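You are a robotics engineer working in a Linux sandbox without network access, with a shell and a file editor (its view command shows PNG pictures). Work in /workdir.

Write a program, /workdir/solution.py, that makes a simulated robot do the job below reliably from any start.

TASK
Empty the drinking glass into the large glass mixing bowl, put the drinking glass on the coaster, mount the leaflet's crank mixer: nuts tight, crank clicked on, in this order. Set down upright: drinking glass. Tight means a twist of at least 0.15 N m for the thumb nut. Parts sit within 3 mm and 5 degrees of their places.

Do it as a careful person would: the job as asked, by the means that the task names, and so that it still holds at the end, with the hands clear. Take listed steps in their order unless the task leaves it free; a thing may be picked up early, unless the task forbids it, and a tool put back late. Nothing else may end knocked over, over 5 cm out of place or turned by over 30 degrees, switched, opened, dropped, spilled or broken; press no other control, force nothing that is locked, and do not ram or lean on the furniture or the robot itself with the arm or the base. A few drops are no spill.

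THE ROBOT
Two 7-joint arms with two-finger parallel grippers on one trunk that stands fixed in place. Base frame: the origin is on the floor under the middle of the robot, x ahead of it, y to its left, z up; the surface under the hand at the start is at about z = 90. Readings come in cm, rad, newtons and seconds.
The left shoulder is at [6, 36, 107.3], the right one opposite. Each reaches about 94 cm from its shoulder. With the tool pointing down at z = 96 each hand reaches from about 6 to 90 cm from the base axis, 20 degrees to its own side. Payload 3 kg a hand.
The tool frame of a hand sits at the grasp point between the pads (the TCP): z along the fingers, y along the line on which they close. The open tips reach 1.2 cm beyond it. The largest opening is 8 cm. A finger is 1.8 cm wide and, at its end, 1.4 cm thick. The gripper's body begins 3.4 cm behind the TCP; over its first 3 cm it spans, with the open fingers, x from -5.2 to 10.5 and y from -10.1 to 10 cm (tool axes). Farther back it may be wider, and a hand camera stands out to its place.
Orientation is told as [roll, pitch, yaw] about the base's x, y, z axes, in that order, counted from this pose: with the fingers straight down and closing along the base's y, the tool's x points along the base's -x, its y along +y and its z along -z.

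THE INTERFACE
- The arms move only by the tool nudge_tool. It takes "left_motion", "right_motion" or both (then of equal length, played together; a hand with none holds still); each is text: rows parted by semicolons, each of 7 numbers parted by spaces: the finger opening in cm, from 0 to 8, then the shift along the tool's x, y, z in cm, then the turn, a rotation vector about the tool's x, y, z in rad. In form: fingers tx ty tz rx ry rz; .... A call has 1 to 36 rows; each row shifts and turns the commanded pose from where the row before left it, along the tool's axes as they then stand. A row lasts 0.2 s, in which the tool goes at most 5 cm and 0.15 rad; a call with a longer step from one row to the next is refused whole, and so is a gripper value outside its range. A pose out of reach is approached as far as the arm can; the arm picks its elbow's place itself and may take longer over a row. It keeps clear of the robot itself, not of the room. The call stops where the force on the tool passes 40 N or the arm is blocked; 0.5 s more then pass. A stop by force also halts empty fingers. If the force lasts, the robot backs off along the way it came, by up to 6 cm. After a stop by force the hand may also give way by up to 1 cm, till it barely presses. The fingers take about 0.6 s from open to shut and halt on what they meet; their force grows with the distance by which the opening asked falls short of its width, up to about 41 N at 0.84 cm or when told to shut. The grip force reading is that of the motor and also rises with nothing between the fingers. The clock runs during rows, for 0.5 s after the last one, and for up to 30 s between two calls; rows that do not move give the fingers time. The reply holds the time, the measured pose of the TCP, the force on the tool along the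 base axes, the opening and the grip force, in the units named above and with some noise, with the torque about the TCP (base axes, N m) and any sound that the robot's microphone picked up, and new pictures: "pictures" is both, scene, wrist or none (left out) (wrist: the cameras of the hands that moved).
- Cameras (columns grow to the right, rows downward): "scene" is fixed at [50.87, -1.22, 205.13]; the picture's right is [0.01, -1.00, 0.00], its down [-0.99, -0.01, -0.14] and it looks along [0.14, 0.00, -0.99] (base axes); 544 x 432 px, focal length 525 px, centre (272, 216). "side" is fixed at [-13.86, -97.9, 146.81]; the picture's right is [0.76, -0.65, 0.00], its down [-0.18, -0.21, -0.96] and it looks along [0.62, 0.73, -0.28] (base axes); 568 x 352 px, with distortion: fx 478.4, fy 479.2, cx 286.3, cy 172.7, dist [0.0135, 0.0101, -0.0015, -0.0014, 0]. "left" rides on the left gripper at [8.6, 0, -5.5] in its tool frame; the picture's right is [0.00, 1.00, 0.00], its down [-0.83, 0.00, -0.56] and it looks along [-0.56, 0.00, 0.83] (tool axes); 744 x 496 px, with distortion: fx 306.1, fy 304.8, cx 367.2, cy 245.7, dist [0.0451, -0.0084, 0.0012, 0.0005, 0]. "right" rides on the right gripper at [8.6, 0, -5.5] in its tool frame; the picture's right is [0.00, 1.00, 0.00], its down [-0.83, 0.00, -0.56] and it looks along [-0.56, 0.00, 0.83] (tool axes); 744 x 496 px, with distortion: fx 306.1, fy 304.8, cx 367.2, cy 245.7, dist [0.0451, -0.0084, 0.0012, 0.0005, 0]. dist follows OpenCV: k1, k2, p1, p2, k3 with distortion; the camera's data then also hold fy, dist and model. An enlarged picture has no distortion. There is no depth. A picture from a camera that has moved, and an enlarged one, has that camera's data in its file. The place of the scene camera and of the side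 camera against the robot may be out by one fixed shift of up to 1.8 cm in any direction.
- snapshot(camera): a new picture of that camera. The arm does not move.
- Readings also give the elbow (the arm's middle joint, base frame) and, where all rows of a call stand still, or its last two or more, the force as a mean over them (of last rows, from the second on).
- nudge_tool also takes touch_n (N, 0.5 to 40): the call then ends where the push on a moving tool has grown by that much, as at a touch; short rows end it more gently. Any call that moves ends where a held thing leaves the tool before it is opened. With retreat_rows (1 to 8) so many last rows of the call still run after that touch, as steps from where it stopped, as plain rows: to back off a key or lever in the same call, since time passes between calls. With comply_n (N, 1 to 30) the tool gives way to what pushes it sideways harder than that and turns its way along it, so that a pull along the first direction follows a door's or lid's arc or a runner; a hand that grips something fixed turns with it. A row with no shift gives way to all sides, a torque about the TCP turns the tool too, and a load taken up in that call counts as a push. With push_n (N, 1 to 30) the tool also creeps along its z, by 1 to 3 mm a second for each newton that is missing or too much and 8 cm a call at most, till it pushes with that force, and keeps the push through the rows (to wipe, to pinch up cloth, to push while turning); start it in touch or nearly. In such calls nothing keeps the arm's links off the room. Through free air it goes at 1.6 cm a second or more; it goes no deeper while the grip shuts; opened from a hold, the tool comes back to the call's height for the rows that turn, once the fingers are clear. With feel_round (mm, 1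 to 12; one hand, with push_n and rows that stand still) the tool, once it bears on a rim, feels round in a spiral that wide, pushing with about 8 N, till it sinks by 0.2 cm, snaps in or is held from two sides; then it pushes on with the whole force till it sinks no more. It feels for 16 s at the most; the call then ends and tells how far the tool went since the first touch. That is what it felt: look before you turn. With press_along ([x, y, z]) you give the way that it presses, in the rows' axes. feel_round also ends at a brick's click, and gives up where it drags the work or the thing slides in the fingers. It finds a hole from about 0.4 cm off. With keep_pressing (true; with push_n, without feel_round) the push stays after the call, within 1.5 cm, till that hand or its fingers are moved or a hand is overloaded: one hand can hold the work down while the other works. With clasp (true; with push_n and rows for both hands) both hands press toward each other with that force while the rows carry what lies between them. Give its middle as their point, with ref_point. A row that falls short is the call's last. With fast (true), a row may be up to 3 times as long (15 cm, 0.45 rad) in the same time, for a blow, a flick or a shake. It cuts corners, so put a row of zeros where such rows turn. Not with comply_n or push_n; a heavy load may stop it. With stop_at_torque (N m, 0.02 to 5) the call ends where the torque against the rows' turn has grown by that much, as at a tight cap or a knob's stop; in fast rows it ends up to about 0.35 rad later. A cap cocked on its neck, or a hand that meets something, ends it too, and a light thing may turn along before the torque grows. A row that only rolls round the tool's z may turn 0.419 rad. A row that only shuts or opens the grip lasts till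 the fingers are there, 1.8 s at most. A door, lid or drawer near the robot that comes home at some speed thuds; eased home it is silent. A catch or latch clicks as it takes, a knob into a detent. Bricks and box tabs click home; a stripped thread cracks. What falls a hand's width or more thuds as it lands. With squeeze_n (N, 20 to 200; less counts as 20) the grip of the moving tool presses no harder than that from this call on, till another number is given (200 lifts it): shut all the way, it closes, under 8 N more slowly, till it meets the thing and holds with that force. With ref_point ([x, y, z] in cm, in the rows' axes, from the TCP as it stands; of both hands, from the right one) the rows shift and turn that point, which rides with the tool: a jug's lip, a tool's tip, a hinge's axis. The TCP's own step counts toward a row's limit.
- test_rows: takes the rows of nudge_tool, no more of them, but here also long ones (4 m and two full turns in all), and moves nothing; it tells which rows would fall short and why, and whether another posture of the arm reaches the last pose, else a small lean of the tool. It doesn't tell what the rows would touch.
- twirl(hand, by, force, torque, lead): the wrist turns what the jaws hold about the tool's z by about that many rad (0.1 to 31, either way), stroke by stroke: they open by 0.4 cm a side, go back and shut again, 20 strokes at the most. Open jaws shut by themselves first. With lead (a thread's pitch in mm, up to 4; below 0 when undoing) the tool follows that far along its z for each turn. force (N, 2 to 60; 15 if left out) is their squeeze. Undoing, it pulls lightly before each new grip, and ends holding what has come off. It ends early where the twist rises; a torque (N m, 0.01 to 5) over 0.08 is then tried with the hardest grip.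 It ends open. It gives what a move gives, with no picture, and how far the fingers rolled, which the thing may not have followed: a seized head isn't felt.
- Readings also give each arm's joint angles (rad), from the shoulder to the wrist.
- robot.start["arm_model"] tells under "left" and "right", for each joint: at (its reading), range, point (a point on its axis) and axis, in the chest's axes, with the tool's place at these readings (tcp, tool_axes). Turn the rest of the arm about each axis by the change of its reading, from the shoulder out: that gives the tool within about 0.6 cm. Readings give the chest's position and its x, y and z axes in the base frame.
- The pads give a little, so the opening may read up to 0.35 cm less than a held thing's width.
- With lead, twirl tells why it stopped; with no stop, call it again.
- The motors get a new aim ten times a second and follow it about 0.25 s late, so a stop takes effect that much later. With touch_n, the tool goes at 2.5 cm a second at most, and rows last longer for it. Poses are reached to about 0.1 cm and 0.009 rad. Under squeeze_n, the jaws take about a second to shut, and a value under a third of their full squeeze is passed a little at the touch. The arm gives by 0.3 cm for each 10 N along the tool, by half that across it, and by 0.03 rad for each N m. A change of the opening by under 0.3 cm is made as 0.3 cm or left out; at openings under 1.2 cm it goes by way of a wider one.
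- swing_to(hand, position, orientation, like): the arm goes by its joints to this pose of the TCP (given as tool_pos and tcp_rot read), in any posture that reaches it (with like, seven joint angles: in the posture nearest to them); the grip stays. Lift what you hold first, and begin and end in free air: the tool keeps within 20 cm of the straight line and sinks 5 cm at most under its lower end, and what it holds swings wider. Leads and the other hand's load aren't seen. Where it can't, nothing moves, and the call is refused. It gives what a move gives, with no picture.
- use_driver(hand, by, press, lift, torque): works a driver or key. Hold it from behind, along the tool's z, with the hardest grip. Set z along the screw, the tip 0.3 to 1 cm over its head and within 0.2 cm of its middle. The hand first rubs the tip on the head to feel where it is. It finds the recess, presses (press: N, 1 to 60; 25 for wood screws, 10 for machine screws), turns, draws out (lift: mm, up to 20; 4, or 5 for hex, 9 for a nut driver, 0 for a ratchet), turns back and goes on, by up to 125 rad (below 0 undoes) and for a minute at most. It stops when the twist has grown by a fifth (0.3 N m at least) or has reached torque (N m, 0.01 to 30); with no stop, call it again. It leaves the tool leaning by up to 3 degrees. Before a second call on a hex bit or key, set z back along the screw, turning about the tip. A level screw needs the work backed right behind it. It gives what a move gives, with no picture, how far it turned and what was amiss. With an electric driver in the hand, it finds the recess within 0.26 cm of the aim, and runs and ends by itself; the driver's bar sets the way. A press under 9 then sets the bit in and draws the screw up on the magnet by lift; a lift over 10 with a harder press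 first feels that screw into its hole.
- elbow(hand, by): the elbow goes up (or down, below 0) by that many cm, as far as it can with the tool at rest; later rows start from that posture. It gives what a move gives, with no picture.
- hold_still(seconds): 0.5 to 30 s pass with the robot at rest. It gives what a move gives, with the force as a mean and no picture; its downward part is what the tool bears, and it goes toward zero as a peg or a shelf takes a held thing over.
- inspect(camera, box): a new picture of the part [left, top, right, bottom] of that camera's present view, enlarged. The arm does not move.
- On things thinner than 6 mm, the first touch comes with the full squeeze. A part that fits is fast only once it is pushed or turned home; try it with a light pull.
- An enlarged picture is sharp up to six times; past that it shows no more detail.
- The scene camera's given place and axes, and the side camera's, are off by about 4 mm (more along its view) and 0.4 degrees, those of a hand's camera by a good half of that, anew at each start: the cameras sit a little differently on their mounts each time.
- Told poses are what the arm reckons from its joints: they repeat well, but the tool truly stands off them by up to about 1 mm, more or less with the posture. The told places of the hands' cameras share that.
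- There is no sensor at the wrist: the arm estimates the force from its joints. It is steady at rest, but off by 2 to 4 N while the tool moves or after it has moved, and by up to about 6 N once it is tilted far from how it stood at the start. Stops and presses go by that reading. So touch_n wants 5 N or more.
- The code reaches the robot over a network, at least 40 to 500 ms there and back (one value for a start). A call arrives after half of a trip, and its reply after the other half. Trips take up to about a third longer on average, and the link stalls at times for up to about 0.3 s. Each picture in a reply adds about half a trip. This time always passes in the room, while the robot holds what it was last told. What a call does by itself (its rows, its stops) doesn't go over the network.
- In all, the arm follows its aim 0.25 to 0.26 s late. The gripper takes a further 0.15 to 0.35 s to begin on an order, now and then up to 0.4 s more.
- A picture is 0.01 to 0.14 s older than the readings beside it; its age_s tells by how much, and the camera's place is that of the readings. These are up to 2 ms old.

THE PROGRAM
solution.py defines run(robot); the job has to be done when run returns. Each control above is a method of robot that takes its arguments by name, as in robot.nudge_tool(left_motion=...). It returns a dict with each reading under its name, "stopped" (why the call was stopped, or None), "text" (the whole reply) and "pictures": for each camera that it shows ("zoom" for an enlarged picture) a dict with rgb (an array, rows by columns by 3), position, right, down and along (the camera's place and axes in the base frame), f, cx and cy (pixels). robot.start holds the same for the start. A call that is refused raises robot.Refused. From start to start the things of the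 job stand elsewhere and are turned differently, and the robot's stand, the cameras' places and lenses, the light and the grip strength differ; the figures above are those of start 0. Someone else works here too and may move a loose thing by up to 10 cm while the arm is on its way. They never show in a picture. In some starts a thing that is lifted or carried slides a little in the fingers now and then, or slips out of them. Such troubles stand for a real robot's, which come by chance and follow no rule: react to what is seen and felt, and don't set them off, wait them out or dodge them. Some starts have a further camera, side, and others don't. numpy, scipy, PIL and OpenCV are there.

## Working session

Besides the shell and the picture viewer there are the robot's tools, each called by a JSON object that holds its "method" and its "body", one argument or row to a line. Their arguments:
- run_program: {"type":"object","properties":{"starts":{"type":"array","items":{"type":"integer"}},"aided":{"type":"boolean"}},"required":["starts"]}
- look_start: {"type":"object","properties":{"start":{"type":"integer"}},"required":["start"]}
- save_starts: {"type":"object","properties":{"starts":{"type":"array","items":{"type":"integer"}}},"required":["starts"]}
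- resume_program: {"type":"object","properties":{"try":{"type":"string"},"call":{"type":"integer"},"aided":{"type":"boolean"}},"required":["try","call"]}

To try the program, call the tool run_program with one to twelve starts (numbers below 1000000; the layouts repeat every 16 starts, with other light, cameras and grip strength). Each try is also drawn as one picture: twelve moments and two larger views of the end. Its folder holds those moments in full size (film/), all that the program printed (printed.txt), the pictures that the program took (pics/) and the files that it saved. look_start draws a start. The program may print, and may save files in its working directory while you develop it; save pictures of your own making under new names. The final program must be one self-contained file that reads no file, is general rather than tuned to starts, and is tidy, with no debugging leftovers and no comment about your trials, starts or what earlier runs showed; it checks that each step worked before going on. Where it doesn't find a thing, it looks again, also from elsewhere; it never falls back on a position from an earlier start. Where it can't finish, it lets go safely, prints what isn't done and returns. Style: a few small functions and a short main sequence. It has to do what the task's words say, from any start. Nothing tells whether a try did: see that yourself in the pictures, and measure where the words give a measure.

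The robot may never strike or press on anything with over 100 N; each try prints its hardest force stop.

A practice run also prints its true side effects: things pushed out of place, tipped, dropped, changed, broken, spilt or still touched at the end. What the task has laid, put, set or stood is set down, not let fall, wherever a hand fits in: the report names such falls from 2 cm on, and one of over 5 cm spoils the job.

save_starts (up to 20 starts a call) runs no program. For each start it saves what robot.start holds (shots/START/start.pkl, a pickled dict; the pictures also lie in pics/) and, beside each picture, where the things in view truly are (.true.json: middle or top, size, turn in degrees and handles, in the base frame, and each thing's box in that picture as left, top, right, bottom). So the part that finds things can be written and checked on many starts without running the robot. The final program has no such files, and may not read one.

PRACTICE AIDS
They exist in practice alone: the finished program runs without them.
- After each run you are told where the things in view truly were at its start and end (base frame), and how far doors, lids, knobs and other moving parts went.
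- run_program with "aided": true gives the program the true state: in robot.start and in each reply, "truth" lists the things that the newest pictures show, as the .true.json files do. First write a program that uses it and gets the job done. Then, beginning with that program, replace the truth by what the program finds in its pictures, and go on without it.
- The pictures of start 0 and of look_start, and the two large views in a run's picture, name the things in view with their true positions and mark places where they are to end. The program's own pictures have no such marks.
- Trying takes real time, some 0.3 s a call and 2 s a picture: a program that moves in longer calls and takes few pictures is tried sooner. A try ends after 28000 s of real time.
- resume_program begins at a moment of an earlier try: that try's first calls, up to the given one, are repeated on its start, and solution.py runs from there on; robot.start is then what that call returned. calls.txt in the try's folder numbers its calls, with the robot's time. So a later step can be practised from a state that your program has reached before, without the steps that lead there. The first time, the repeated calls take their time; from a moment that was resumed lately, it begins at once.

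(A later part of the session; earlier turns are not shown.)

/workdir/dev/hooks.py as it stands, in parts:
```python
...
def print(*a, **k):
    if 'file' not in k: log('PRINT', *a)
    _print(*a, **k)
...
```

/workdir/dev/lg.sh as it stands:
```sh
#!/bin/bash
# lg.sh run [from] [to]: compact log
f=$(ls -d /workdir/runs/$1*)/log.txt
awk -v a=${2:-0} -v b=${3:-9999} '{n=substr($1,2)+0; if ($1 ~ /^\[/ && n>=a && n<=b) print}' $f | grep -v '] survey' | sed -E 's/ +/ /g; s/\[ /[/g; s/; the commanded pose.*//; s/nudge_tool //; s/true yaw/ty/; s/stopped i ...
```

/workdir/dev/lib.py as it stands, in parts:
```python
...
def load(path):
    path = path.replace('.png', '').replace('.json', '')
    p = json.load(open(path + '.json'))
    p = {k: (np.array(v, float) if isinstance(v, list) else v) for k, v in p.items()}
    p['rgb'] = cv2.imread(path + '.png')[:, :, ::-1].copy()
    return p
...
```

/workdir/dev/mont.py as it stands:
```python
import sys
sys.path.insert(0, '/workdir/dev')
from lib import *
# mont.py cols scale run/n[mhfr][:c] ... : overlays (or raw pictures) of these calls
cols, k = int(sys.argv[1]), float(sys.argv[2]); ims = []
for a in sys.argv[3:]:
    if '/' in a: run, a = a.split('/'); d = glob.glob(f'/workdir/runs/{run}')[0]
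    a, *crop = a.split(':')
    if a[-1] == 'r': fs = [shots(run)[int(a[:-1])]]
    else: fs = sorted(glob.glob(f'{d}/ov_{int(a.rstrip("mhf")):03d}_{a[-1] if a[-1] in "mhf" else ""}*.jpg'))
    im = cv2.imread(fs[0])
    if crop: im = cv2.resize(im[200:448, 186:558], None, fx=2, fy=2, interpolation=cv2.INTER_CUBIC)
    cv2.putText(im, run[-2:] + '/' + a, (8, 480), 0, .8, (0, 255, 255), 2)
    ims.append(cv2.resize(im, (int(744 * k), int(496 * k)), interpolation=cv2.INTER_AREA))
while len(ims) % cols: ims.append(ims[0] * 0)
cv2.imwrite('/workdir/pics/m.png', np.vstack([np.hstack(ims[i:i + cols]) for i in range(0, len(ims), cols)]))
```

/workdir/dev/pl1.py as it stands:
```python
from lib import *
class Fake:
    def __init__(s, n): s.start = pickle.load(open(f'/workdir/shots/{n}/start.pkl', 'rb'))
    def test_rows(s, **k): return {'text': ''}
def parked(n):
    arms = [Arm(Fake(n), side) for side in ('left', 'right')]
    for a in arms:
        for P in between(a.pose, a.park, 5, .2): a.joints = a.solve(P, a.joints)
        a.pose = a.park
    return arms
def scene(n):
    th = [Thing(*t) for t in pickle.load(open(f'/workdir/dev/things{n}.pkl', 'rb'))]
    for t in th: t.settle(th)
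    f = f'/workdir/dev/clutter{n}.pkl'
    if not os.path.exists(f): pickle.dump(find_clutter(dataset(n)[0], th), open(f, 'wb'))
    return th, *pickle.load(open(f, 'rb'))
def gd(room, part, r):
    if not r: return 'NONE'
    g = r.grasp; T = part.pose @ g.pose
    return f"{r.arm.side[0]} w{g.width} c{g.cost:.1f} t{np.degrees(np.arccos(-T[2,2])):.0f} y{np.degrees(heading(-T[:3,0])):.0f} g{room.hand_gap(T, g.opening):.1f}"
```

```bash
cd /workdir; dev/lg.sh 019_start5 800 1076 | grep -v -E 'OOR.*joint 7'
```

```text
[800] stroke (0, 0.1, 0.22) True q7 -2.80
[806] meas gearbox [0.61] n2 moved 0.68 at [52.92 -0.74 104.45] yaw -87.9 tilt 0.3 ERR [-0.08 0.16 0.15] ty -88.0 tilt 0
[806] ==== step 10 centre clock 1262.7 real 2577
[812] meas bowl [0.91] n1 moved 0.06 at [53.27 -0.82 94.78] yaw -0.1 tilt 0.0 ERR [0.07 -0.02 -0.42] ty 0.0 tilt 0
[812] meas gearbox [0.52] n1 moved 0.20 at [53.02 -0.95 104.42] yaw -87.8 tilt 0.3 ERR [0.02 -0.05 0.12] ty -88.0 tilt 0
[813] approach gearbox right w 4 use 2 [53.02 -0.95 104.17] lean 0 yaw -88 None
[816] meas gearbox [0.62] n1 moved 0.15 at [52.91 -0.91 104.37] yaw -87.6 tilt 0.3 ERR [-0.09 -0.01 0.07] ty -88.0 tilt 0
[819] meas gearbox [0.63] n2 moved 0.07 at [52.94 -0.95 104.36] yaw -87.5 tilt 0.2 ERR [-0.06 -0.05 0.06] ty -88.0 tilt 0
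[820] at [53. -0.97 104.14] lean 0 yaw -88 q [-1.31 -0.46 1.81 1.95 0.5 1.12 1.83]
[822] meas gearbox [0.63] n1 moved 0.14 at [52.85 -0.97 104.39] yaw -87.6 tilt 0.3 ERR [-0.05 -0.17 0.09] ty -88.0 tilt 0
[822] closed 4.05 39.3
[823] right [53.12, -0.87, 104.14] F [-1.6, -1.9, 0.0] op 4.05 ["r 3: TOUCH
[829] meas bowl [0.92] n1 moved 0.08 at [53.26 -0.8 94.86] yaw -0.1 tilt 0.0 ERR [0.06 0. -0.34] ty 0.0 tilt 0
[829] meas gearbox [0.55] n1 moved 0.11 at [53.13 -0.78 104.44] yaw -89.5 tilt 0.2 ERR [0.03 0.02 0.14] ty -89.0 tilt 0
[829] ==== step 11 mount crank clock 1303.7 real 2664
[833] swing right
[839] test left hand would fall short: row 11, 12, 13, 14 (row 11: the arm would meet the other arm; short by 6.7 cm and 0.0 rad; no clear posture reaches the la
[840] test left hand would fall short: row 14 (row 14: the arm would meet the other arm; short by 3.7 cm and 0.0 rad; no clear posture reaches the last pose from
[841] planned in 11 s
[841] approach crank right w 1.9 use 1 [57.52 -23.64 92.58] lean 11 yaw -101 None
[844] meas crank [0.77] n1 moved 0.56 at [58.96 -20.7 91.91] yaw 88.3 tilt 88.0 ERR [-0.14 0. -0.09] ty 88.0 tilt 82
[847] meas crank [0.72] n2 moved 0.04 at [58.96 -20.7 91.89] yaw 87.9 tilt 88.1 ERR [-0.14 -0. -0.11] ty 88.0 tilt 82
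[848] at [57.39 -23.5 92.44] lean 7 yaw -102 q [-0.17 0.14 0.39 2.35 0.06 0.59 1.95]
[850] meas crank [0.29] n1 moved 0.10 at [58.95 -20.72 91.92] yaw 88.5 tilt 87.7 ERR [-0.35 0.18 -0.08] ty 77.0 tilt 88
[850] closed 1.87 38.8
[852] held crank [0.25, 0.24, 0.27] 0.69 slid 1.22 w 1.87 at [62.34 -20.99 109.89] yaw 78.2 tilt 90.7 ERR [0.04 -0.09 -0.11] ty 78.0 tilt 88
[862] lower crank on table [33.17 -14.5 91.82] lean 7 yaw -102
[864] held crank [0.68, 0.69, 0.72] 0.72 slid 0.01 w 1.87 at [35.07 -12.07 93.19] yaw 78.3 tilt 90.7 ERR [-0.03 0.03 -0.11] ty 78.0 tilt 88
[869] held crank [0.7, 0.71, 0.73] 0.73 slid 0.01 w 1.87 at [35.06 -11.92 91.05] yaw 78.3 tilt 90.8 ERR [-0.04 -0.02 -0.15] ty 78.0 tilt 88
[869] lowered True off [0.02 0.1 -0.15] dist 0.19 q [-0.18 -0.56 1.01 2.89 0.93 0.66 1.79]
[872] meas crank [0.71] n1 moved 0.47 at [34.82 -11.72 91.09] yaw 77.7 tilt 89.1 ERR [-0.08 0.08 -0.11] ty 77.0 tilt 82
[872] put -> False
[881] planned in 7 s
[881] approach crank left w 2.35 use 1 [36.67 -9.31 91.42] lean 2 yaw -12 None
[884] meas crank [0.59] n1 moved 0.32 at [34.93 -11.81 90.96] yaw 77.9 tilt 89.8 ERR [0.03 -0.01 -0.24] ty 77.0 tilt 82
[884] TROUBLE in approach the way to the crank is blocked [0.59]
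[884] PRINT the way to the crank is blocked
[884] LETGO
[926] test right hand would fall short: row 13 (row 13: the arm would meet the other arm; short by 3.5 cm and 0.0 rad; no clear posture reaches the last pose fro
[927] planned in 12 s
[927] approach crank left w 1.1 use 1 [33.23 -11.38 91.55] lean 2 yaw -102 None
[930] meas crank [0.63] n1 moved 0.37 at [34.87 -11.93 91.11] yaw 75.6 tilt 87.6 ERR [-0.03 -0.13 -0.09] ty 77.0 tilt 82
[933] meas crank [0.65] n2 moved 0.11 at [34.87 -11.89 91.17] yaw 75.6 tilt 86.3 ERR [-0.03 -0.09 -0.03] ty 77.0 tilt 82
[934] at [33.14 -11.44 91.67] lean 4 yaw -104 q [0.67 0.21 0.39 2.27 -0.19 0.62 -0.62]
[936] meas crank [0.71] n1 moved 0.14 at [34.8 -11.92 91.23] yaw 74.7 tilt 86.8 ERR [-0. -0.12 0.03] ty 76.0 tilt 86
[936] closed 1.16 38.9
[938] held crank [0.77, 0.77, 0.79] 0.79 slid 0.01 w 1.16 at [34.91 -11.91 109.93] yaw 74.8 tilt 86.9 ERR [0.01 -0.11 0.03] ty 76.0 tilt 86
[947] lower crank on table [37.81 -22.86 91.67] lean 4 yaw -134
[949] held crank [0.71, 0.71, 0.73] 0.73 slid 0.01 w 1.16 at [39.07 -24.09 93.24] yaw 44.8 tilt 87.0 ERR [-0.03 -0.09 0.04] ty 46.0 tilt 86
[953] left [37.77, -22.87, 91.71] F [-0.3, -0.4, 0.3] op 1.16 ["r 13: TOUCH
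[954] held crank [0.68, 0.68, 0.7] 0.7 slid 0.01 w 1.16 at [38.97 -24.12 91.24] yaw 44.8 tilt 86.7 ERR [-0.03 -0.02 0.04] ty 46.0 tilt 86
[954] lowered True off [-0.02 -0.01 0.02] dist 0.07 q [0.74 0.53 0.38 1.79 -0.26 0.79 -1.1 ]
[957] meas crank [0.7] n1 moved 0.16 at [38.95 -24.04 91.17] yaw 45.1 tilt 85.4 ERR [-0.05 -0.14 -0.03] ty 46.0 tilt 82
[957] put -> False
[961] planned in 1 s
[961] approach crank left w 2.35 use 1 [41.95 -23.13 91.8 ] lean 18 yaw 135 None
[965] meas crank [0.62] n1 moved 0.29 at [38.84 -23.89 91.22] yaw 45.2 tilt 82.5 ERR [-0.16 0.01 0.02] ty 46.0 tilt 82
[968] meas crank [0.64] n2 moved 0.18 at [38.93 -23.98 91.32] yaw 45.0 tilt 81.8 ERR [-0.07 -0.08 0.12] ty 46.0 tilt 82
[969] at [41.98 -23.01 91.84] lean 15 yaw 134 q [0.88 0.76 0.16 1.3 0.01 1.32 -2.93]
[971] meas crank [0.64] n1 moved 0.15 at [38.84 -23.94 91.31] yaw 44.7 tilt 82.1 ERR [-0.06 -0.04 0.11] ty 45.0 tilt 82
[971] closed 2.28 39.1
[973] held crank [0.57, 0.61, 0.62] 0.62 slid 0.07 w 2.28 at [38.92 -23.93 110.16] yaw 44.7 tilt 82.2 ERR [-0.08 -0.03 0.06] ty 45.0 tilt 82
[975] test right hand would fall short: row 2, 3, 4, 5, 6, 7, 8, 9, 10, 11, 12, 13 (row 2: the arm would meet the other arm; short by 8.2 cm and 0.367 rad; no cl
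[976] test right hand would fall short: row 2, 3, 4, 5, 6, 7, 8, 9, 10, 11, 12, 13, 14 (row 2: the arm would meet the other arm; short by 8.2 cm and 0.367 rad; n
[977] test right hand would fall short: row 3, 4, 5, 6, 7, 8, 9, 10, 11, 12, 13, 14 (row 3: the arm would meet the other arm; short by 11.8 cm and 1.03 rad; no c
[978] test right hand would fall short: row 3, 4, 5, 6, 7, 8, 9, 10, 11, 12, 13, 14, 15, 16 (row 3: the arm would meet the other arm; short by 11.8 cm and 1.03 r
[980] lower crank on table [40.07 -21.31 93.92] lean 67 yaw 151
[982] held crank [0.61, 0.62, 0.63] 0.63 slid 0.02 w 2.28 at [39.09 -24. 94.28] yaw 60.0 tilt 0.1 ERR [-0.11 0. -0.02] ty 60.0 tilt 0
[987] held crank [0.63, 0.63, 0.63] 0.63 slid 0.02 w 2.28 at [38.98 -23.99 92.27] yaw 60.1 tilt 0.3 ERR [-0.12 0.01 -0.03] ty 60.0 tilt 1
[987] lowered True off [-0.01 -0.01 -0.02] dist 0.05 q [1.16 0.39 -0.06 2.07 -2.2 0.66 -0.55]
[990] meas crank [0.7] n1 moved 0.12 at [38.96 -24.01 92.25] yaw 59.3 tilt 0.9 ERR [-0.14 -0.01 -0.05] ty 60.0 tilt 0
[990] put -> False
[994] planned in 0 s
[994] approach crank right w 2.2 use 2 [37.52 -26.46 91.43] lean 1 yaw 59 None
[997] meas crank [0.7] n1 moved 0.29 at [39.19 -23.92 92.29] yaw 60.0 tilt 1.0 ERR [0.09 0.08 -0.01] ty 60.0 tilt 0
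[1000] meas crank [0.7] n2 moved 0.01 at [39.2 -23.92 92.29] yaw 60.1 tilt 1.1 ERR [0.1 0.08 -0.01] ty 60.0 tilt 0
[1001] at [37.81 -26.42 91.44] lean 1 yaw 60 q [0.68 -0.4 -0.47 2.93 -0.3 0.58 -0.56]
[1003] meas crank [0.61] n1 moved 0.19 at [39.34 -23.8 92.28] yaw 60.0 tilt 1.5 ERR [0.24 0.2 -0.02] ty 60.0 tilt 0
[1003] closed 2.14 39.0
[1005] held crank [0.6, 0.6, 0.59] 0.6 slid 0.01 w 2.14 at [39.31 -23.76 111.17] yaw 60.0 tilt 1.4 ERR [0.21 0.14 -0.03] ty 60.0 tilt 0
[1007] lower crank on gearbox [53.11 -0.98 107.73] lean 0 yaw 91
[1009] held crank [0.58, 0.6, 0.62] 0.62 slid 0.01 w 2.14 at [49.61 2. 110.2 ] yaw 90.6 tilt 0.1 ERR [0.11 0.3 -0. ] ty 91.0 tilt 2
[1011] held crank [0.55, 0.56, 0.58] 0.58 slid 0.00 w 2.14 at [56.6 2.04 110.25] yaw 90.6 tilt 0.3 ERR [-0. 0.24 0.05] ty 91.0 tilt 2
[1013] held crank [0.58, 0.59, 0.62] 0.62 slid 0.01 w 2.14 at [53.06 2.06 110.17] yaw 90.1 tilt 0.5 ERR [0.06 0.26 -0.03] ty 90.0 tilt 1
[1013] meas gearbox [0.64] n3 moved 0.13 at [53.18 -0.71 104.46] yaw -89.3 tilt 0.2 ERR [0.08 0.09 0.16] ty -89.0 tilt 0
[1017] right [53.12, -0.79, 107.85] F [-0.8, -0.6, 2.1] op 2.14 ["r 10: TOUCH
[1018] held crank [0.59, 0.59, 0.63] 0.63 slid 0.01 w 2.14 at [53.11 2.26 108.62] yaw 90.5 tilt 0.3 ERR [0.11 0.26 0.02] ty 91.0 tilt 2
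[1018] lowered True off [-0.03 0.12 0.11] dist 0.17 q [0.92 0.12 -0.29 1.9 0.04 1.13 -0.97]
[1019] right {'push_n': 15} [53.14, -0.82, 106.87] F [-1.9, 1.8, 15.2] op 2.14 []
[1020] right {'push_n': 30} [53.13, -0.78, 106.67] F [-4.4, -0.9, 29.1] op 2.14 ['heard: snap']
[1022] TROUBLE in go the right arm fell short: out of reach [0.59, 0.59, 0.63]
[1022] PRINT the right arm fell short: out of reach
[1022] LETGO
[1056] planned in 0 s
[1056] approach crank right w 2.2 use 2 [53.15 -0.58 106.64] lean 1 yaw -89 None
[1059] meas crank [0.63] n1 moved 0.32 at [53.09 1.99 107.63] yaw 90.7 tilt 1.1 ERR [-0.11 -0.01 -0.07] ty 91.0 tilt 0
[1062] meas crank [0.68] n2 moved 0.11 at [53.08 2.04 107.7 ] yaw 90.9 tilt 1.0 ERR [-0.12 0.04 0. ] ty 91.0 tilt 0
[1063] at [53.2 -0.82 106.83] lean 1 yaw -89 q [-1.27 -1.07 1.42 1.84 1.06 1.56 1.54]
[1065] meas crank [0.66] n1 moved 0.19 at [53.02 2.03 107.73] yaw 90.2 tilt 0.9 ERR [-0.08 0.03 0.03] ty 91.0 tilt 0
[1065] closed 2.14 38.5
[1067] held crank [0.65, 0.66, 0.66] 0.66 slid 0.01 w 2.14 at [52.93 2. 111.16] yaw 90.2 tilt 1.0 ERR [-0.17 0.1 0.06] ty 91.0 tilt 0
[1069] lower crank on gearbox [53.35 -0.74 107.66] lean 0 yaw -89
[1071] held crank [0.66, 0.67, 0.67] 0.67 slid 0.01 w 2.14 at [56.61 2.25 110.17] yaw 90.7 tilt 0.1 ERR [-0.09 0.05 0.07] ty 91.0 tilt 1
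[1073] held crank [0.65, 0.65, 0.64] 0.65 slid 0.00 w 2.14 at [49.63 2. 110.23] yaw 90.7 tilt 0.1 ERR [-0.17 0. 0.03] ty 91.0 tilt 1
[1075] held crank [0.65, 0.66, 0.65] 0.66 slid 0.01 w 2.14 at [53.07 2.2 110.31] yaw 90.8 tilt 0.5 ERR [-0.13 0.1 0.11] ty 91.0 tilt 1
[1075] TROUBLE in measure the gearbox is not where it was [0.08]
[1075] PRINT the gearbox is not where it was
[1075] LETGO
```

```bash
cd /workdir; sed -n '1019,1026p' runs/019_start5/calls.txt | cut -c1-200; dev/lg.sh 019_start9 | grep -E 'step|TROUBLE|PRINT|SETDOWN|approach|lowered|swing'; 
```

```text
1019 1589.5 s nudge_tool
1020 1591.9 s nudge_tool
1021 1593.9 s nudge_tool
1022 1595.3 s nudge_tool
1023 1597.0 s hold_still
1024 1597.3 s test_rows
1025 1601.4 s nudge_tool
1026 1603.1 s nudge_tool
[0] ==== step 0 pour clock 0 real 0
[31] approach glass right w 7.8 use 2 [65.99 -14.34 98. ] lean 0 yaw 0 None
[48] ==== step 1 mount glass clock 113.9 real 142
[59] lowered True off [-0.05 0.04 0.01] dist 0.16 q [0.07 0.35 0.06 1.82 -0.02 0.96 -2.73]
[62] ==== step 2 mount bridge clock 131.9 real 159
[71] approach bridge left w 4.8 use 2 [58.94 36.37 93. ] lean 0 yaw 0 None
[91] lowered True off [0.06 0.01 -0.1 ] dist 0.23 q [0.45 0.41 0.04 1.66 -0.02 1.07 -1.07]
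[94] ==== step 3 mount beater clock 185.1 real 194
[97] approach beater left w 1.4 use 2 [67.93 29.1 102.56] lean 13 yaw 89 None
[123] lowered True off [0.04 0.05 -0.05] dist 0.09 q [0.3 0.39 0.21 1.67 0.05 1.02 2.04]
[126] ==== step 4 mount beater clock 234.5 real 271
[131] approach beater left w 1.8 use 1 [80.43 31.56 93.74] lean 28 yaw -69 None
[139] TROUBLE in close the fingers have no good hold on the beater [0.69]
[139] PRINT the fingers have no good hold on the beater
[171] approach beater left w 1.8 use 1 [81.03 29.92 93.85] lean 40 yaw 109 [0.9 6.94 0.1 ]
[174] TROUBLE in measure the beater is not where it was [0.22]
[174] PRINT the beater is not where it was
[192] swing left
[206] approach beater left w 3.7 use 1 [80.58 28.83 93.09] lean 9 yaw 4 [0.9 6.94 0.1 ]
[214] TROUBLE in take the beater had to be pushed free [0.42]
[214] PRINT the beater had to be pushed free
[246] approach beater left w 3.7 use 1 [80.77 35.06 92.33] lean 8 yaw -116 [-4.51 2.16 0.1 ]
[249] TROUBLE in approach the way to the beater is blocked [0.54]
[249] PRINT the way to the beater is blocked
[279] approach beater left w 0.5 use 1 [79.84 32.96 92.59] lean 15 yaw -105 [-4.44 2.29 0.1 ]
[287] TROUBLE in take the beater had to be pushed free [0.65]
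[287] PRINT the beater had to be pushed free
[307] swing left
[323] approach beater left w 3.7 use 1 [78.49 37.66 92.87] lean 17 yaw -136 None
[344] lowered True off [0.01 0.03 -0.25] dist 0.27 q [0.93 0.45 0.19 1.87 -0.5 0.93 -1.17]
[350] approach beater right w 1.4 use 2 [39.87 -17.24 92.4 ] lean 20 yaw -150 None
[376] lowered True off [-0.01 0.04 -0.05] dist 0.09 q [1.45 0.59 -0.81 1.79 -1.16 0.62 -1.11]
[379] ==== step 5 mount gearbox clock 686.0 real 1192
[383] swing right
[384] approach gearbox left w 4 use 2 [52.37 23.21 92.9 ] lean 0 yaw 0 None
[408] lowered True off [0.06 -0.04 -0.01] dist 0.10 q [0.53 0.38 -0.05 1.63 0.02 1.13 2.04]
[411] ==== step 6 mount nut clock 737.4 real 1287
[414] approach nut right w 2.65 use 2 [43.93 -37.21 91.69] lean 10 yaw -0 None
[438] lowered False off [-0.02 -0.11 1.36] dist 1.38 q [0.51 0.69 0.32 1.16 -0.34 1.21 0.86]
[450] lowered False off [-0.25 0.05 1.24] dist 1.27 q [0.52 0.68 0.31 1.18 -0.33 1.19 0.86]
[462] lowered False off [0.1 -0.06 1.42] dist 1.42 q [0.52 0.67 0.3 1.19 -0.33 1.18 0.85]
[474] lowered False off [-0.02 0.19 1.41] dist 1.43 q [0.53 0.67 0.28 1.19 -0.33 1.18 0.85]
[486] lowered False off [-0.04 -0.09 1.39] dist 1.40 q [0.54 0.66 0.27 1.2 -0.31 1.18 0.86]
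[487] TROUBLE in put the nut does not go home [0.51, 0.73, 0.72]
[487] PRINT the nut does not go home
[531] lowered False off [-0.04 -0.02 1.42] dist 1.43 q [0.65 0.65 0.1 1.2 -0.19 1.16 0.78]
[543] lowered False off [-0.13 -0.2 1.39] dist 1.42 q [0.65 0.63 0.1 1.24 -0.2 1.13 0.8 ]
[555] lowered False off [0.13 -0.07 1.37] dist 1.38 q [0.65 0.64 0.1 1.22 -0.19 1.14 0.79]
[567] lowered False off [-0.03 0.19 1.16] dist 1.18 q [0.65 0.64 0.1 1.22 -0.19 1.14 0.79]
[579] lowered False off [0.03 -0.17 1.2 ] dist 1.22 q [0.64 0.64 0.1 1.22 -0.19 1.14 0.78]
[580] TROUBLE in put the nut does not go home [0.72, 0.73, 0.73]
[580] PRINT the nut does not go home
[621] lowered False off [0.02 0.06 1.15] dist 1.15 q [0.65 0.71 0.14 1.09 -0.28 1.29 1.33]
[631] lowered False off [-0.01 0.14 1.01] dist 1.03 q [0.65 0.71 0.14 1.09 -0.28 1.28 1.33]
[641] lowered False off [0.11 0.09 0.89] dist 0.91 q [0.65 0.71 0.13 1.09 -0.27 1.28 1.33]
[651] lowered True off [0.07 0.16 -0.04] dist 0.18 q [0.66 0.72 0.13 1.09 -0.27 1.27 1.33]
[654] ==== step 7 screw clock 1030.5 real 1971
[655] approach gearbox right w 4.8 use 1 [64.83 -2.82 101.79] lean 25 yaw 91 None
[665] approach nut left w 2.65 use 2 [64.37 13.24 104.54] lean 0 yaw 2 None
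[731] TROUBLE in go the left arm fell short: out of reach []
[731] PRINT the left arm fell short: out of reach
[748] swing left
[762] approach gearbox right w 4.8 use 1 [64.66 -2.56 101.76] lean 25 yaw 92 None
[772] approach nut left w 2.65 use 2 [64.58 13.16 103.96] lean 0 yaw -0 None
[838] TROUBLE in go the left arm fell short: out of reach []
[838] PRINT the left arm fell short: out of reach
[845] swing right
[857] swing left
[857] swing_to left {} [54.74, 8.02, 103.81] F [-1.1, 0.1, 4.7] op 7.96 ['stopped: the force on the tool passed its limit at 46 N (the readings are from after the']
[874] swing left
[875] approach gearbox right w 4.8 use 1 [64.64 -2.54 101.76] lean 25 yaw 90 None
[878] TROUBLE in measure the gearbox is not where it was [0.16]
[878] PRINT the gearbox is not where it was
[909] approach gearbox right w 4.8 use 1 [64.64 -2.54 101.76] lean 25 yaw 90 None
[912] TROUBLE in measure the gearbox is not where it was [0.16]
[912] PRINT the gearbox is not where it was
[943] approach gearbox right w 4.8 use 1 [64.64 -2.54 101.76] lean 25 yaw 90 None
[946] TROUBLE in measure the gearbox is not where it was [0.15]
[946] PRINT the gearbox is not where it was
[951] swing right
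[979] approach gearbox right w 4.8 use 1 [64.64 -2.54 101.76] lean 25 yaw 90 None
[982] TROUBLE in measure the gearbox is not where it was [0.16]
[982] PRINT the gearbox is not where it was
[982] PRINT Not done: tighten a nut; put a nut on; tighten a nut; centre the mixer; click the crank on
```

```bash
cd /workdir; dev/lg.sh 019_start2 | grep -E 'step|TROUBLE|PRINT|SETDOWN|approach|lowered|swing' | head -44
```

```text
[0] ==== step 0 pour clock 0 real 0
[31] approach glass right w 7.8 use 2 [70.63 -22.93 98. ] lean 0 yaw -15 None
[48] ==== step 1 mount glass clock 117.8 real 213
[57] lowered True off [0.08 -0.03 -0.05] dist 0.10 q [-0.15 0.5 0.16 1.6 -0.07 1.03 -2.61]
[60] ==== step 2 mount bridge clock 135.0 real 254
[67] approach bridge left w 4.8 use 2 [63.83 26.37 93. ] lean 0 yaw 0 None
[87] lowered True off [0.01 -0.01 0.31] dist 0.35 q [0.77 0.8 -0.34 1.06 0.25 1.32 2.02]
[90] ==== step 3 mount beater clock 187.8 real 295
[93] approach beater left w 1.4 use 2 [73.79 14.67 103.11] lean 0 yaw 0 None
[119] lowered True off [0.06 0. -0.07] dist 0.12 q [0.93 0.8 -0.64 1.12 0.44 1.35 0.35]
[122] ==== step 4 mount beater clock 238.2 real 376
[127] approach beater left w 1.8 use 1 [85.39 21.55 93.86] lean 28 yaw -88 None
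[130] TROUBLE in approach the way to the beater is blocked [0.63]
[130] PRINT the way to the beater is blocked
[148] swing left
[165] approach beater left w 3.7 use 1 [86. 20.61 92.14] lean 9 yaw 9 None
[187] lowered True off [-0.01 0.03 -0.24] dist 0.26 q [0.25 -0.22 0.2 2.85 0.27 0.3 0.57]
[193] approach beater left w 1.4 use 2 [44.37 20.05 92.27] lean 21 yaw -180 None
[219] lowered True off [0.02 -0.02 -0.03] dist 0.05 q [1.33 0.71 -0.8 1.64 -1.02 0.54 -1.25]
[222] ==== step 5 mount gearbox clock 391.1 real 710
[226] swing left
[227] approach gearbox left w 1 use 2 [58.64 13.27 95.5 ] lean 0 yaw -4 None
[249] lowered True off [0.05 -0.01 0.03] dist 0.11 q [0.52 0.8 0.09 0.88 -0.06 1.47 1.9 ]
[252] ==== step 6 mount nut clock 444.0 real 806
[256] swing left
[257] approach nut right w 2.65 use 2 [53.65 -25.95 92.25] lean 0 yaw -0 None
[281] lowered True off [0.12 -0.08 0.04] dist 0.17 q [0.47 0.72 0.14 1.08 -0.11 1.34 0.6 ]
[284] ==== step 7 screw clock 492.3 real 901
[285] approach gearbox right w 4.8 use 1 [70.09 -12.33 101.66] lean 25 yaw 90 None
[295] approach nut left w 2.65 use 2 [69.89 3.27 104.44] lean 0 yaw 2 None
[361] TROUBLE in go the left arm fell short: out of reach []
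[361] PRINT the left arm fell short: out of reach
[378] swing left
[392] approach gearbox right w 4.8 use 1 [70.28 -12.33 101.68] lean 25 yaw 92 None
[402] approach nut left w 2.65 use 2 [70.34 3.11 103.84] lean 0 yaw 2 None
[468] TROUBLE in go the left arm fell short: out of reach []
[468] PRINT the left arm fell short: out of reach
[475] swing right
[487] swing left
[501] approach gearbox right w 4.8 use 1 [70.24 -12.53 101.66] lean 25 yaw 92 None
[511] approach nut left w 2.65 use 2 [71.11 3.46 103.85] lean 0 yaw 2 None
[577] TROUBLE in go the left arm fell short: out of reach []
[577] PRINT the left arm fell short: out of reach
[594] swing left
```

```bash
cd /workdir; dev/lg.sh 019_start9 126 146; echo; dev/lg.sh 019_start9 411 452; dev/lg.sh 019_start9 836 858; python dev/mont.py 3 0.66 019_start9/134m 137m 139m 434h 434m 438h 019_start0/132m 135m 138f
```

```text
[126] meas beater [0.77] n1 moved 0.13 at [64.85 2.82 97.43] yaw -0.1 tilt 0.3 ERR [0.05 -0.08 -0.07] ty 126.0 tilt 0
[126] put -> True
[126] ==== step 4 mount beater clock 234.5 real 271
[131] planned in 1 s
[131] approach beater left w 1.8 use 1 [80.43 31.56 93.74] lean 28 yaw -69 None
[134] meas beater [0.67] n1 moved 0.27 at [77.76 29.67 91.93] yaw -159.8 tilt 91.7 ERR [0.06 0.07 -0.17] ty 110.0 tilt 92
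[137] meas beater [0.69] n2 moved 0.11 at [77.78 29.6 91.93] yaw -160.0 tilt 92.2 ERR [0.08 -0. -0.17] ty 110.0 tilt 92
[138] at [80.61 31.59 93.64] lean 28 yaw -69 q [0.29 0.77 -0.44 1.4 0.9 1.1 -1.7 ]
[139] TROUBLE in close the fingers have no good hold on the beater [0.69]
[139] PRINT the fingers have no good hold on the beater
[139] LETGO

[411] meas gearbox [0.65] n1 moved 0.11 at [64.84 5.03 104.18] yaw 90.0 tilt 0.0 ERR [-0.06 0.03 -0.12] ty -90.0 tilt 0
[411] put -> True
[411] ==== step 6 mount nut clock 737.4 real 1287
[414] planned in 0 s
[414] approach nut right w 2.65 use 2 [43.93 -37.21 91.69] lean 10 yaw -0 None
[417] meas nut [0.65] n1 moved 0.18 at [43.91 -37.09 90.79] yaw -0.0 tilt 0.0 ERR [0.01 0.01 -0.01] ty -169.0 tilt 0
[420] meas nut [0.67] n2 moved 0.01 at [43.91 -37.09 90.79] yaw -0.0 tilt 0.0 ERR [0.01 0.01 -0.01] ty -169.0 tilt 0
[421] at [43.77 -37.13 91.67] lean 10 yaw 0 q [0.07 -0.27 -0.12 2.9 -0.06 0.34 0. ]
[423] meas nut [0.58] n1 moved 0.04 at [43.94 -37.13 90.79] yaw -0.0 tilt 0.0 ERR [0.04 -0.03 -0.01] ty -168.0 tilt 0
[423] closed 2.55 31.9
[425] held nut [0.71, 0.72, 0.73] 0.73 slid 0.01 w 2.55 at [43.8 -37.03 109.36] yaw 0.1 tilt 0.2 ERR [0. -0.03 -0.04] ty -168.0 tilt 0
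[427] lower nut on gearbox [64.68 13.24 104.49] lean 10 yaw 0
[429] held nut [0.61, 0.69, 0.71] 0.71 slid 0.06 w 2.55 at [64.89 16.65 105.8 ] yaw -0.1 tilt 0.1 ERR [0.09 -0.05 0. ] ty -168.0 tilt 0
[431] held nut [0.67, 0.71, 0.7] 0.71 slid 0.05 w 2.55 at [64.87 9.82 105.86] yaw 0.0 tilt 0.1 ERR [0.07 0.02 -0.04] ty -168.0 tilt 0
[433] held nut [0.43, 0.68, 0.72] 0.72 slid 0.13 w 2.55 at [64.81 13.26 105.79] yaw -0.1 tilt 0.2 ERR [0.01 -0.04 -0.01] ty -168.0 tilt 0
[433] meas gearbox [0.45] n3 moved 0.32 at [65.03 4.86 104.14] yaw 89.6 tilt 0.1 ERR [0.13 -0.14 -0.16] ty -90.0 tilt 0
[437] right [64.97, 12.99, 105.81] F [2.0, -0.6, 0.0] op 2.55 ["r 6: TOUCH
[438] held nut [0.52, 0.65, 0.72] 0.72 slid 0.15 w 2.55 at [65.08 12.96 104.94] yaw -0.4 tilt 0.6 ERR [-0.02 -0.04 -0.06] ty -169.0 tilt 0
[438] lowered False off [-0.02 -0.11 1.36] dist 1.38 q [0.51 0.69 0.32 1.16 -0.34 1.21 0.86]
[439] lower nut on gearbox [64.97 13.09 104.45] lean 10 yaw -0
[441] held nut [0.72, 0.72, 0.72] 0.72 slid 0.01 w 2.55 at [65.11 16.53 105.88] yaw -0.8 tilt 0.3 ERR [-0.09 -0.07 -0.02] ty -169.0 tilt 1
[443] held nut [0.66, 0.69, 0.68] 0.69 slid 0.06 w 2.55 at [65.05 9.61 105.71] yaw -0.2 tilt 0.1 ERR [-0.05 0.01 0.01] ty -169.0 tilt 1
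[445] held nut [0.61, 0.72, 0.72] 0.72 slid 0.08 w 2.55 at [65.08 13.06 105.71] yaw -0.7 tilt 0.3 ERR [-0.02 -0.04 0.01] ty -169.0 tilt 0
[445] meas gearbox [0.43] n3 moved 0.08 at [65.09 4.85 104.12] yaw 89.7 tilt 0.1 ERR [0.19 -0.05 -0.18] ty -90.0 tilt 0
[449] right [64.77, 13.13, 105.68] F [1.5, -1.6, -1.2] op 2.55 ["r 7: TOUCH
[450] held nut [0.72, 0.72, 0.73] 0.73 slid 0.01 w 2.55 at [64.89 13.1 104.81] yaw -0.3 tilt 0.2 ERR [-0.01 0. 0.01] ty -168.0 tilt 0
[450] lowered False off [-0.25 0.05 1.24] dist 1.27 q [0.52 0.68 0.31 1.18 -0.33 1.19 0.86]
[451] lower nut on gearbox [65.02 13.08 104.44] lean 10 yaw -0
[838] left {} [64.81, 13.33, 104.29] F [0.2, -0.6, 0.9] op 3.66 ['left OOR: row 1 (row 1: joint 7 at its end (1 is at ']
[838] TROUBLE in go the left arm fell short: out of reach []
[838] PRINT the left arm fell short: out of reach
[838] LETGO
[845] swing right
[847] test left hand would fall short: row 1, 2 (row 1: joint 7 at its end (1 is at the shoulder); short by 17.7 cm and 0.0 rad; another posture of the arm reach
[849] test left hand would fall short: row 1, 2 (row 1: joint 7 at its end (1 is at the shoulder); short by 17.7 cm and 0.0 rad; another posture of the arm reach
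[851] test left hand would fall short: row 1, 2 (row 1: joint 7 at its end (1 is at the shoulder); short by 17.7 cm and 0.0 rad; another posture of the arm reach
[853] test left hand would fall short: row 1, 2 (row 1: joint 7 at its end (1 is at the shoulder); short by 17.7 cm and 0.0 rad; another posture of the arm reach
[855] test left hand would fall short: row 1, 2 (row 1: joint 7 at its end (1 is at the shoulder); short by 17.7 cm and 0.0 rad; another posture of the arm reach
[856] left {} [64.78, 13.32, 104.3] F [-0.4, 0.3, 0.5] op 7.99 ['left OOR: row 1 (row 1: joint 7 at its end (1 is at ']
[857] swing left
[857] swing_to left {} [54.74, 8.02, 103.81] F [-1.1, 0.1, 4.7] op 7.96 ['stopped: the force on the tool passed its limit at 46 N (the readings are from after the']Traceback (most recent call last):
  File "/workdir/dev/mont.py", line 11, in <module>
    im = cv2.imread(fs[0])
                    ~~^^^
IndexError: list index out of range
```

```bash
cd /workdir; python dev/mont.py 3 0.66 019_start9/134m 137m 433h 433m 438h 445m 019_start0/132m 135m 138f
```

```text
(no output)
```

View /workdir/pics/m.png

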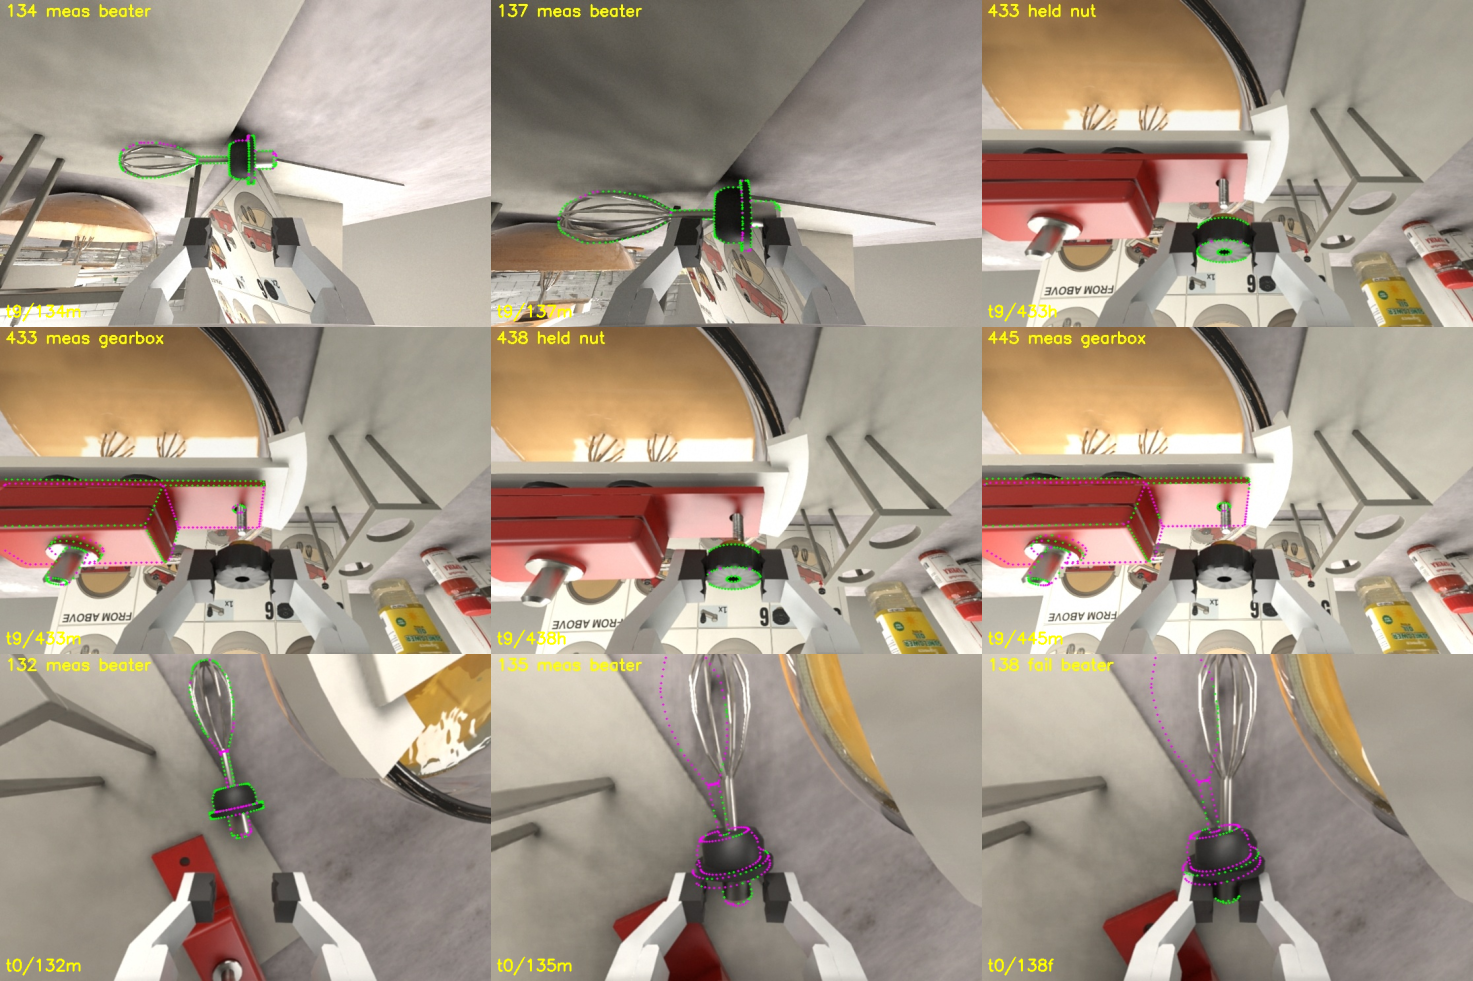

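```bash
cd /workdir; W=400 dev/lg.sh 019_start5 1019 1030; grep -c . runs/019_start5/calls.txt; head -3 runs/019_start5/calls.txt; ls runs/019_start5 | grep -v ov_; grep -n "1022\]" runs/019_start5/log.txt | cut -c1-300; python - <<'EOF'
import pickle
s=pickle.load(open('/workdir/shots/5/start.pkl','rb'))
import numpy as np
np.set_printoptions(precision=2,suppress=True)
for k in ('left','right'):
    m=s['arm_model'][k]; print(k, m['range']); print(np.array(m['axis'])[6], np.array(m['tool_axes'])[2])
EOF
```

```text
[1019] right {'push_n': 15} [53.14, -0.82, 106.87] F [-1.9, 1.8, 15.2] op 2.14 []
[1020] right {'push_n': 30} [53.13, -0.78, 106.67] F [-4.4, -0.9, 29.1] op 2.14 ['heard: snap']
[1022] TROUBLE in go the right arm fell short: out of reach [0.59, 0.59, 0.63]
[1022] PRINT the right arm fell short: out of reach
[1022] LETGO
1191
1 0.2 s test_rows
2 2.3 s nudge_tool
3 2.6 s test_rows
calls.txt
film
film.png
log.txt
pics
printed.txt
solution.py
state_00.pkl
state_01.pkl
state_02.pkl
state_03.pkl
state_04.pkl
state_05.pkl
state_06.pkl
state_07.pkl
state_08.pkl
state_09.pkl
state_10.pkl
state_11.pkl
467:[1022] TROUBLE in go the right arm fell short: out of reach [0.59, 0.59, 0.63]
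468:[1022] PRINT the right arm fell short: out of reach
469:[1022] LETGO
left [[-2.86234, 2.86234], [-1.72788, 1.72788], [-2.86234, 2.86234], [0.10472, 3.03687], [-2.86234, 2.86234], [-0.57596, 3.12414], [-3.64774, 2.07694]]
[-0.  0.  1.] [ 0. -0. -1.]
right [[-2.86234, 2.86234], [-1.72788, 1.72788], [-2.86234, 2.86234], [0.10472, 3.03687], [-2.86234, 2.86234], [-0.57596, 3.12414], [-3.64774, 2.07694]]
[ 0.  0. -1.] [ 0.  0. -1.]
```

```bash
cd /workdir/dev; cat top.py; python top.py 7 10 2 9 13 1 2>&1 | tail -3; ls -t ../pics | head -2
```

```text
from pl1 import *
def topview(th, hands=(), x0=52, x1=102, y0=-18, y1=50, k=9):
    im = np.full((int((x1-x0)*k), int((y1-y0)*k), 3), 255, np.uint8)
    px = lambda p: (int((y1 - p[1]) * k), int((x1 - p[0]) * k))
    for v in range(-40, 110, 10):
        cv2.line(im, px((v, y0)), px((v, y1)), (225,)*3); cv2.line(im, px((x0, v)), px((x1, v)), (225,)*3)
        cv2.putText(im, str(v), px((v, y1)), 0, .4, (0,0,0)); cv2.putText(im, str(v), px((x0+.3, v)), 0, .4, (0,0,0))
    pts = np.vstack([np.c_[apply(t.pose, t.shape.cloud), np.full(len(t.shape.cloud), t.kind == 'beater')] for t in th])
    for p in pts[np.argsort(pts[:, 2])]:
        c = (0, 0, 0) if p[3] else (200, 200, 200) if p[2] < 91.2 else (0, 170, 0) if p[2] < 95.5 else (255, 140, 0) if p[2] < 102 else (255, 0, 255)
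        cv2.circle(im, px(p), 1, c, -1)
    for T, op in hands:
        for p in apply(T, np.r_[PALM.cloud, fingers(op).cloud]):
            if p[2] < 103: cv2.circle(im, px(p), 1, (0, 0, 255), -1)
    for s in (36, -36): cv2.circle(im, px((6, s)), int(79.7 * k), (0, 180, 255), 1)
    return im
if __name__ == '__main__':
    ims = []
    for n in (1, 2, 7, 8, 10, 11, 13, 0, 9):
        th = [Thing(*t) for t in pickle.load(open(f'things{n}.pkl', 'rb'))]
        im = topview(th); cv2.putText(im, str(n), (30, 30), 0, 1, (255, 0, 0), 2); ims.append(im)
    save('m', *ims, cols=3)
m.png
a.png
```

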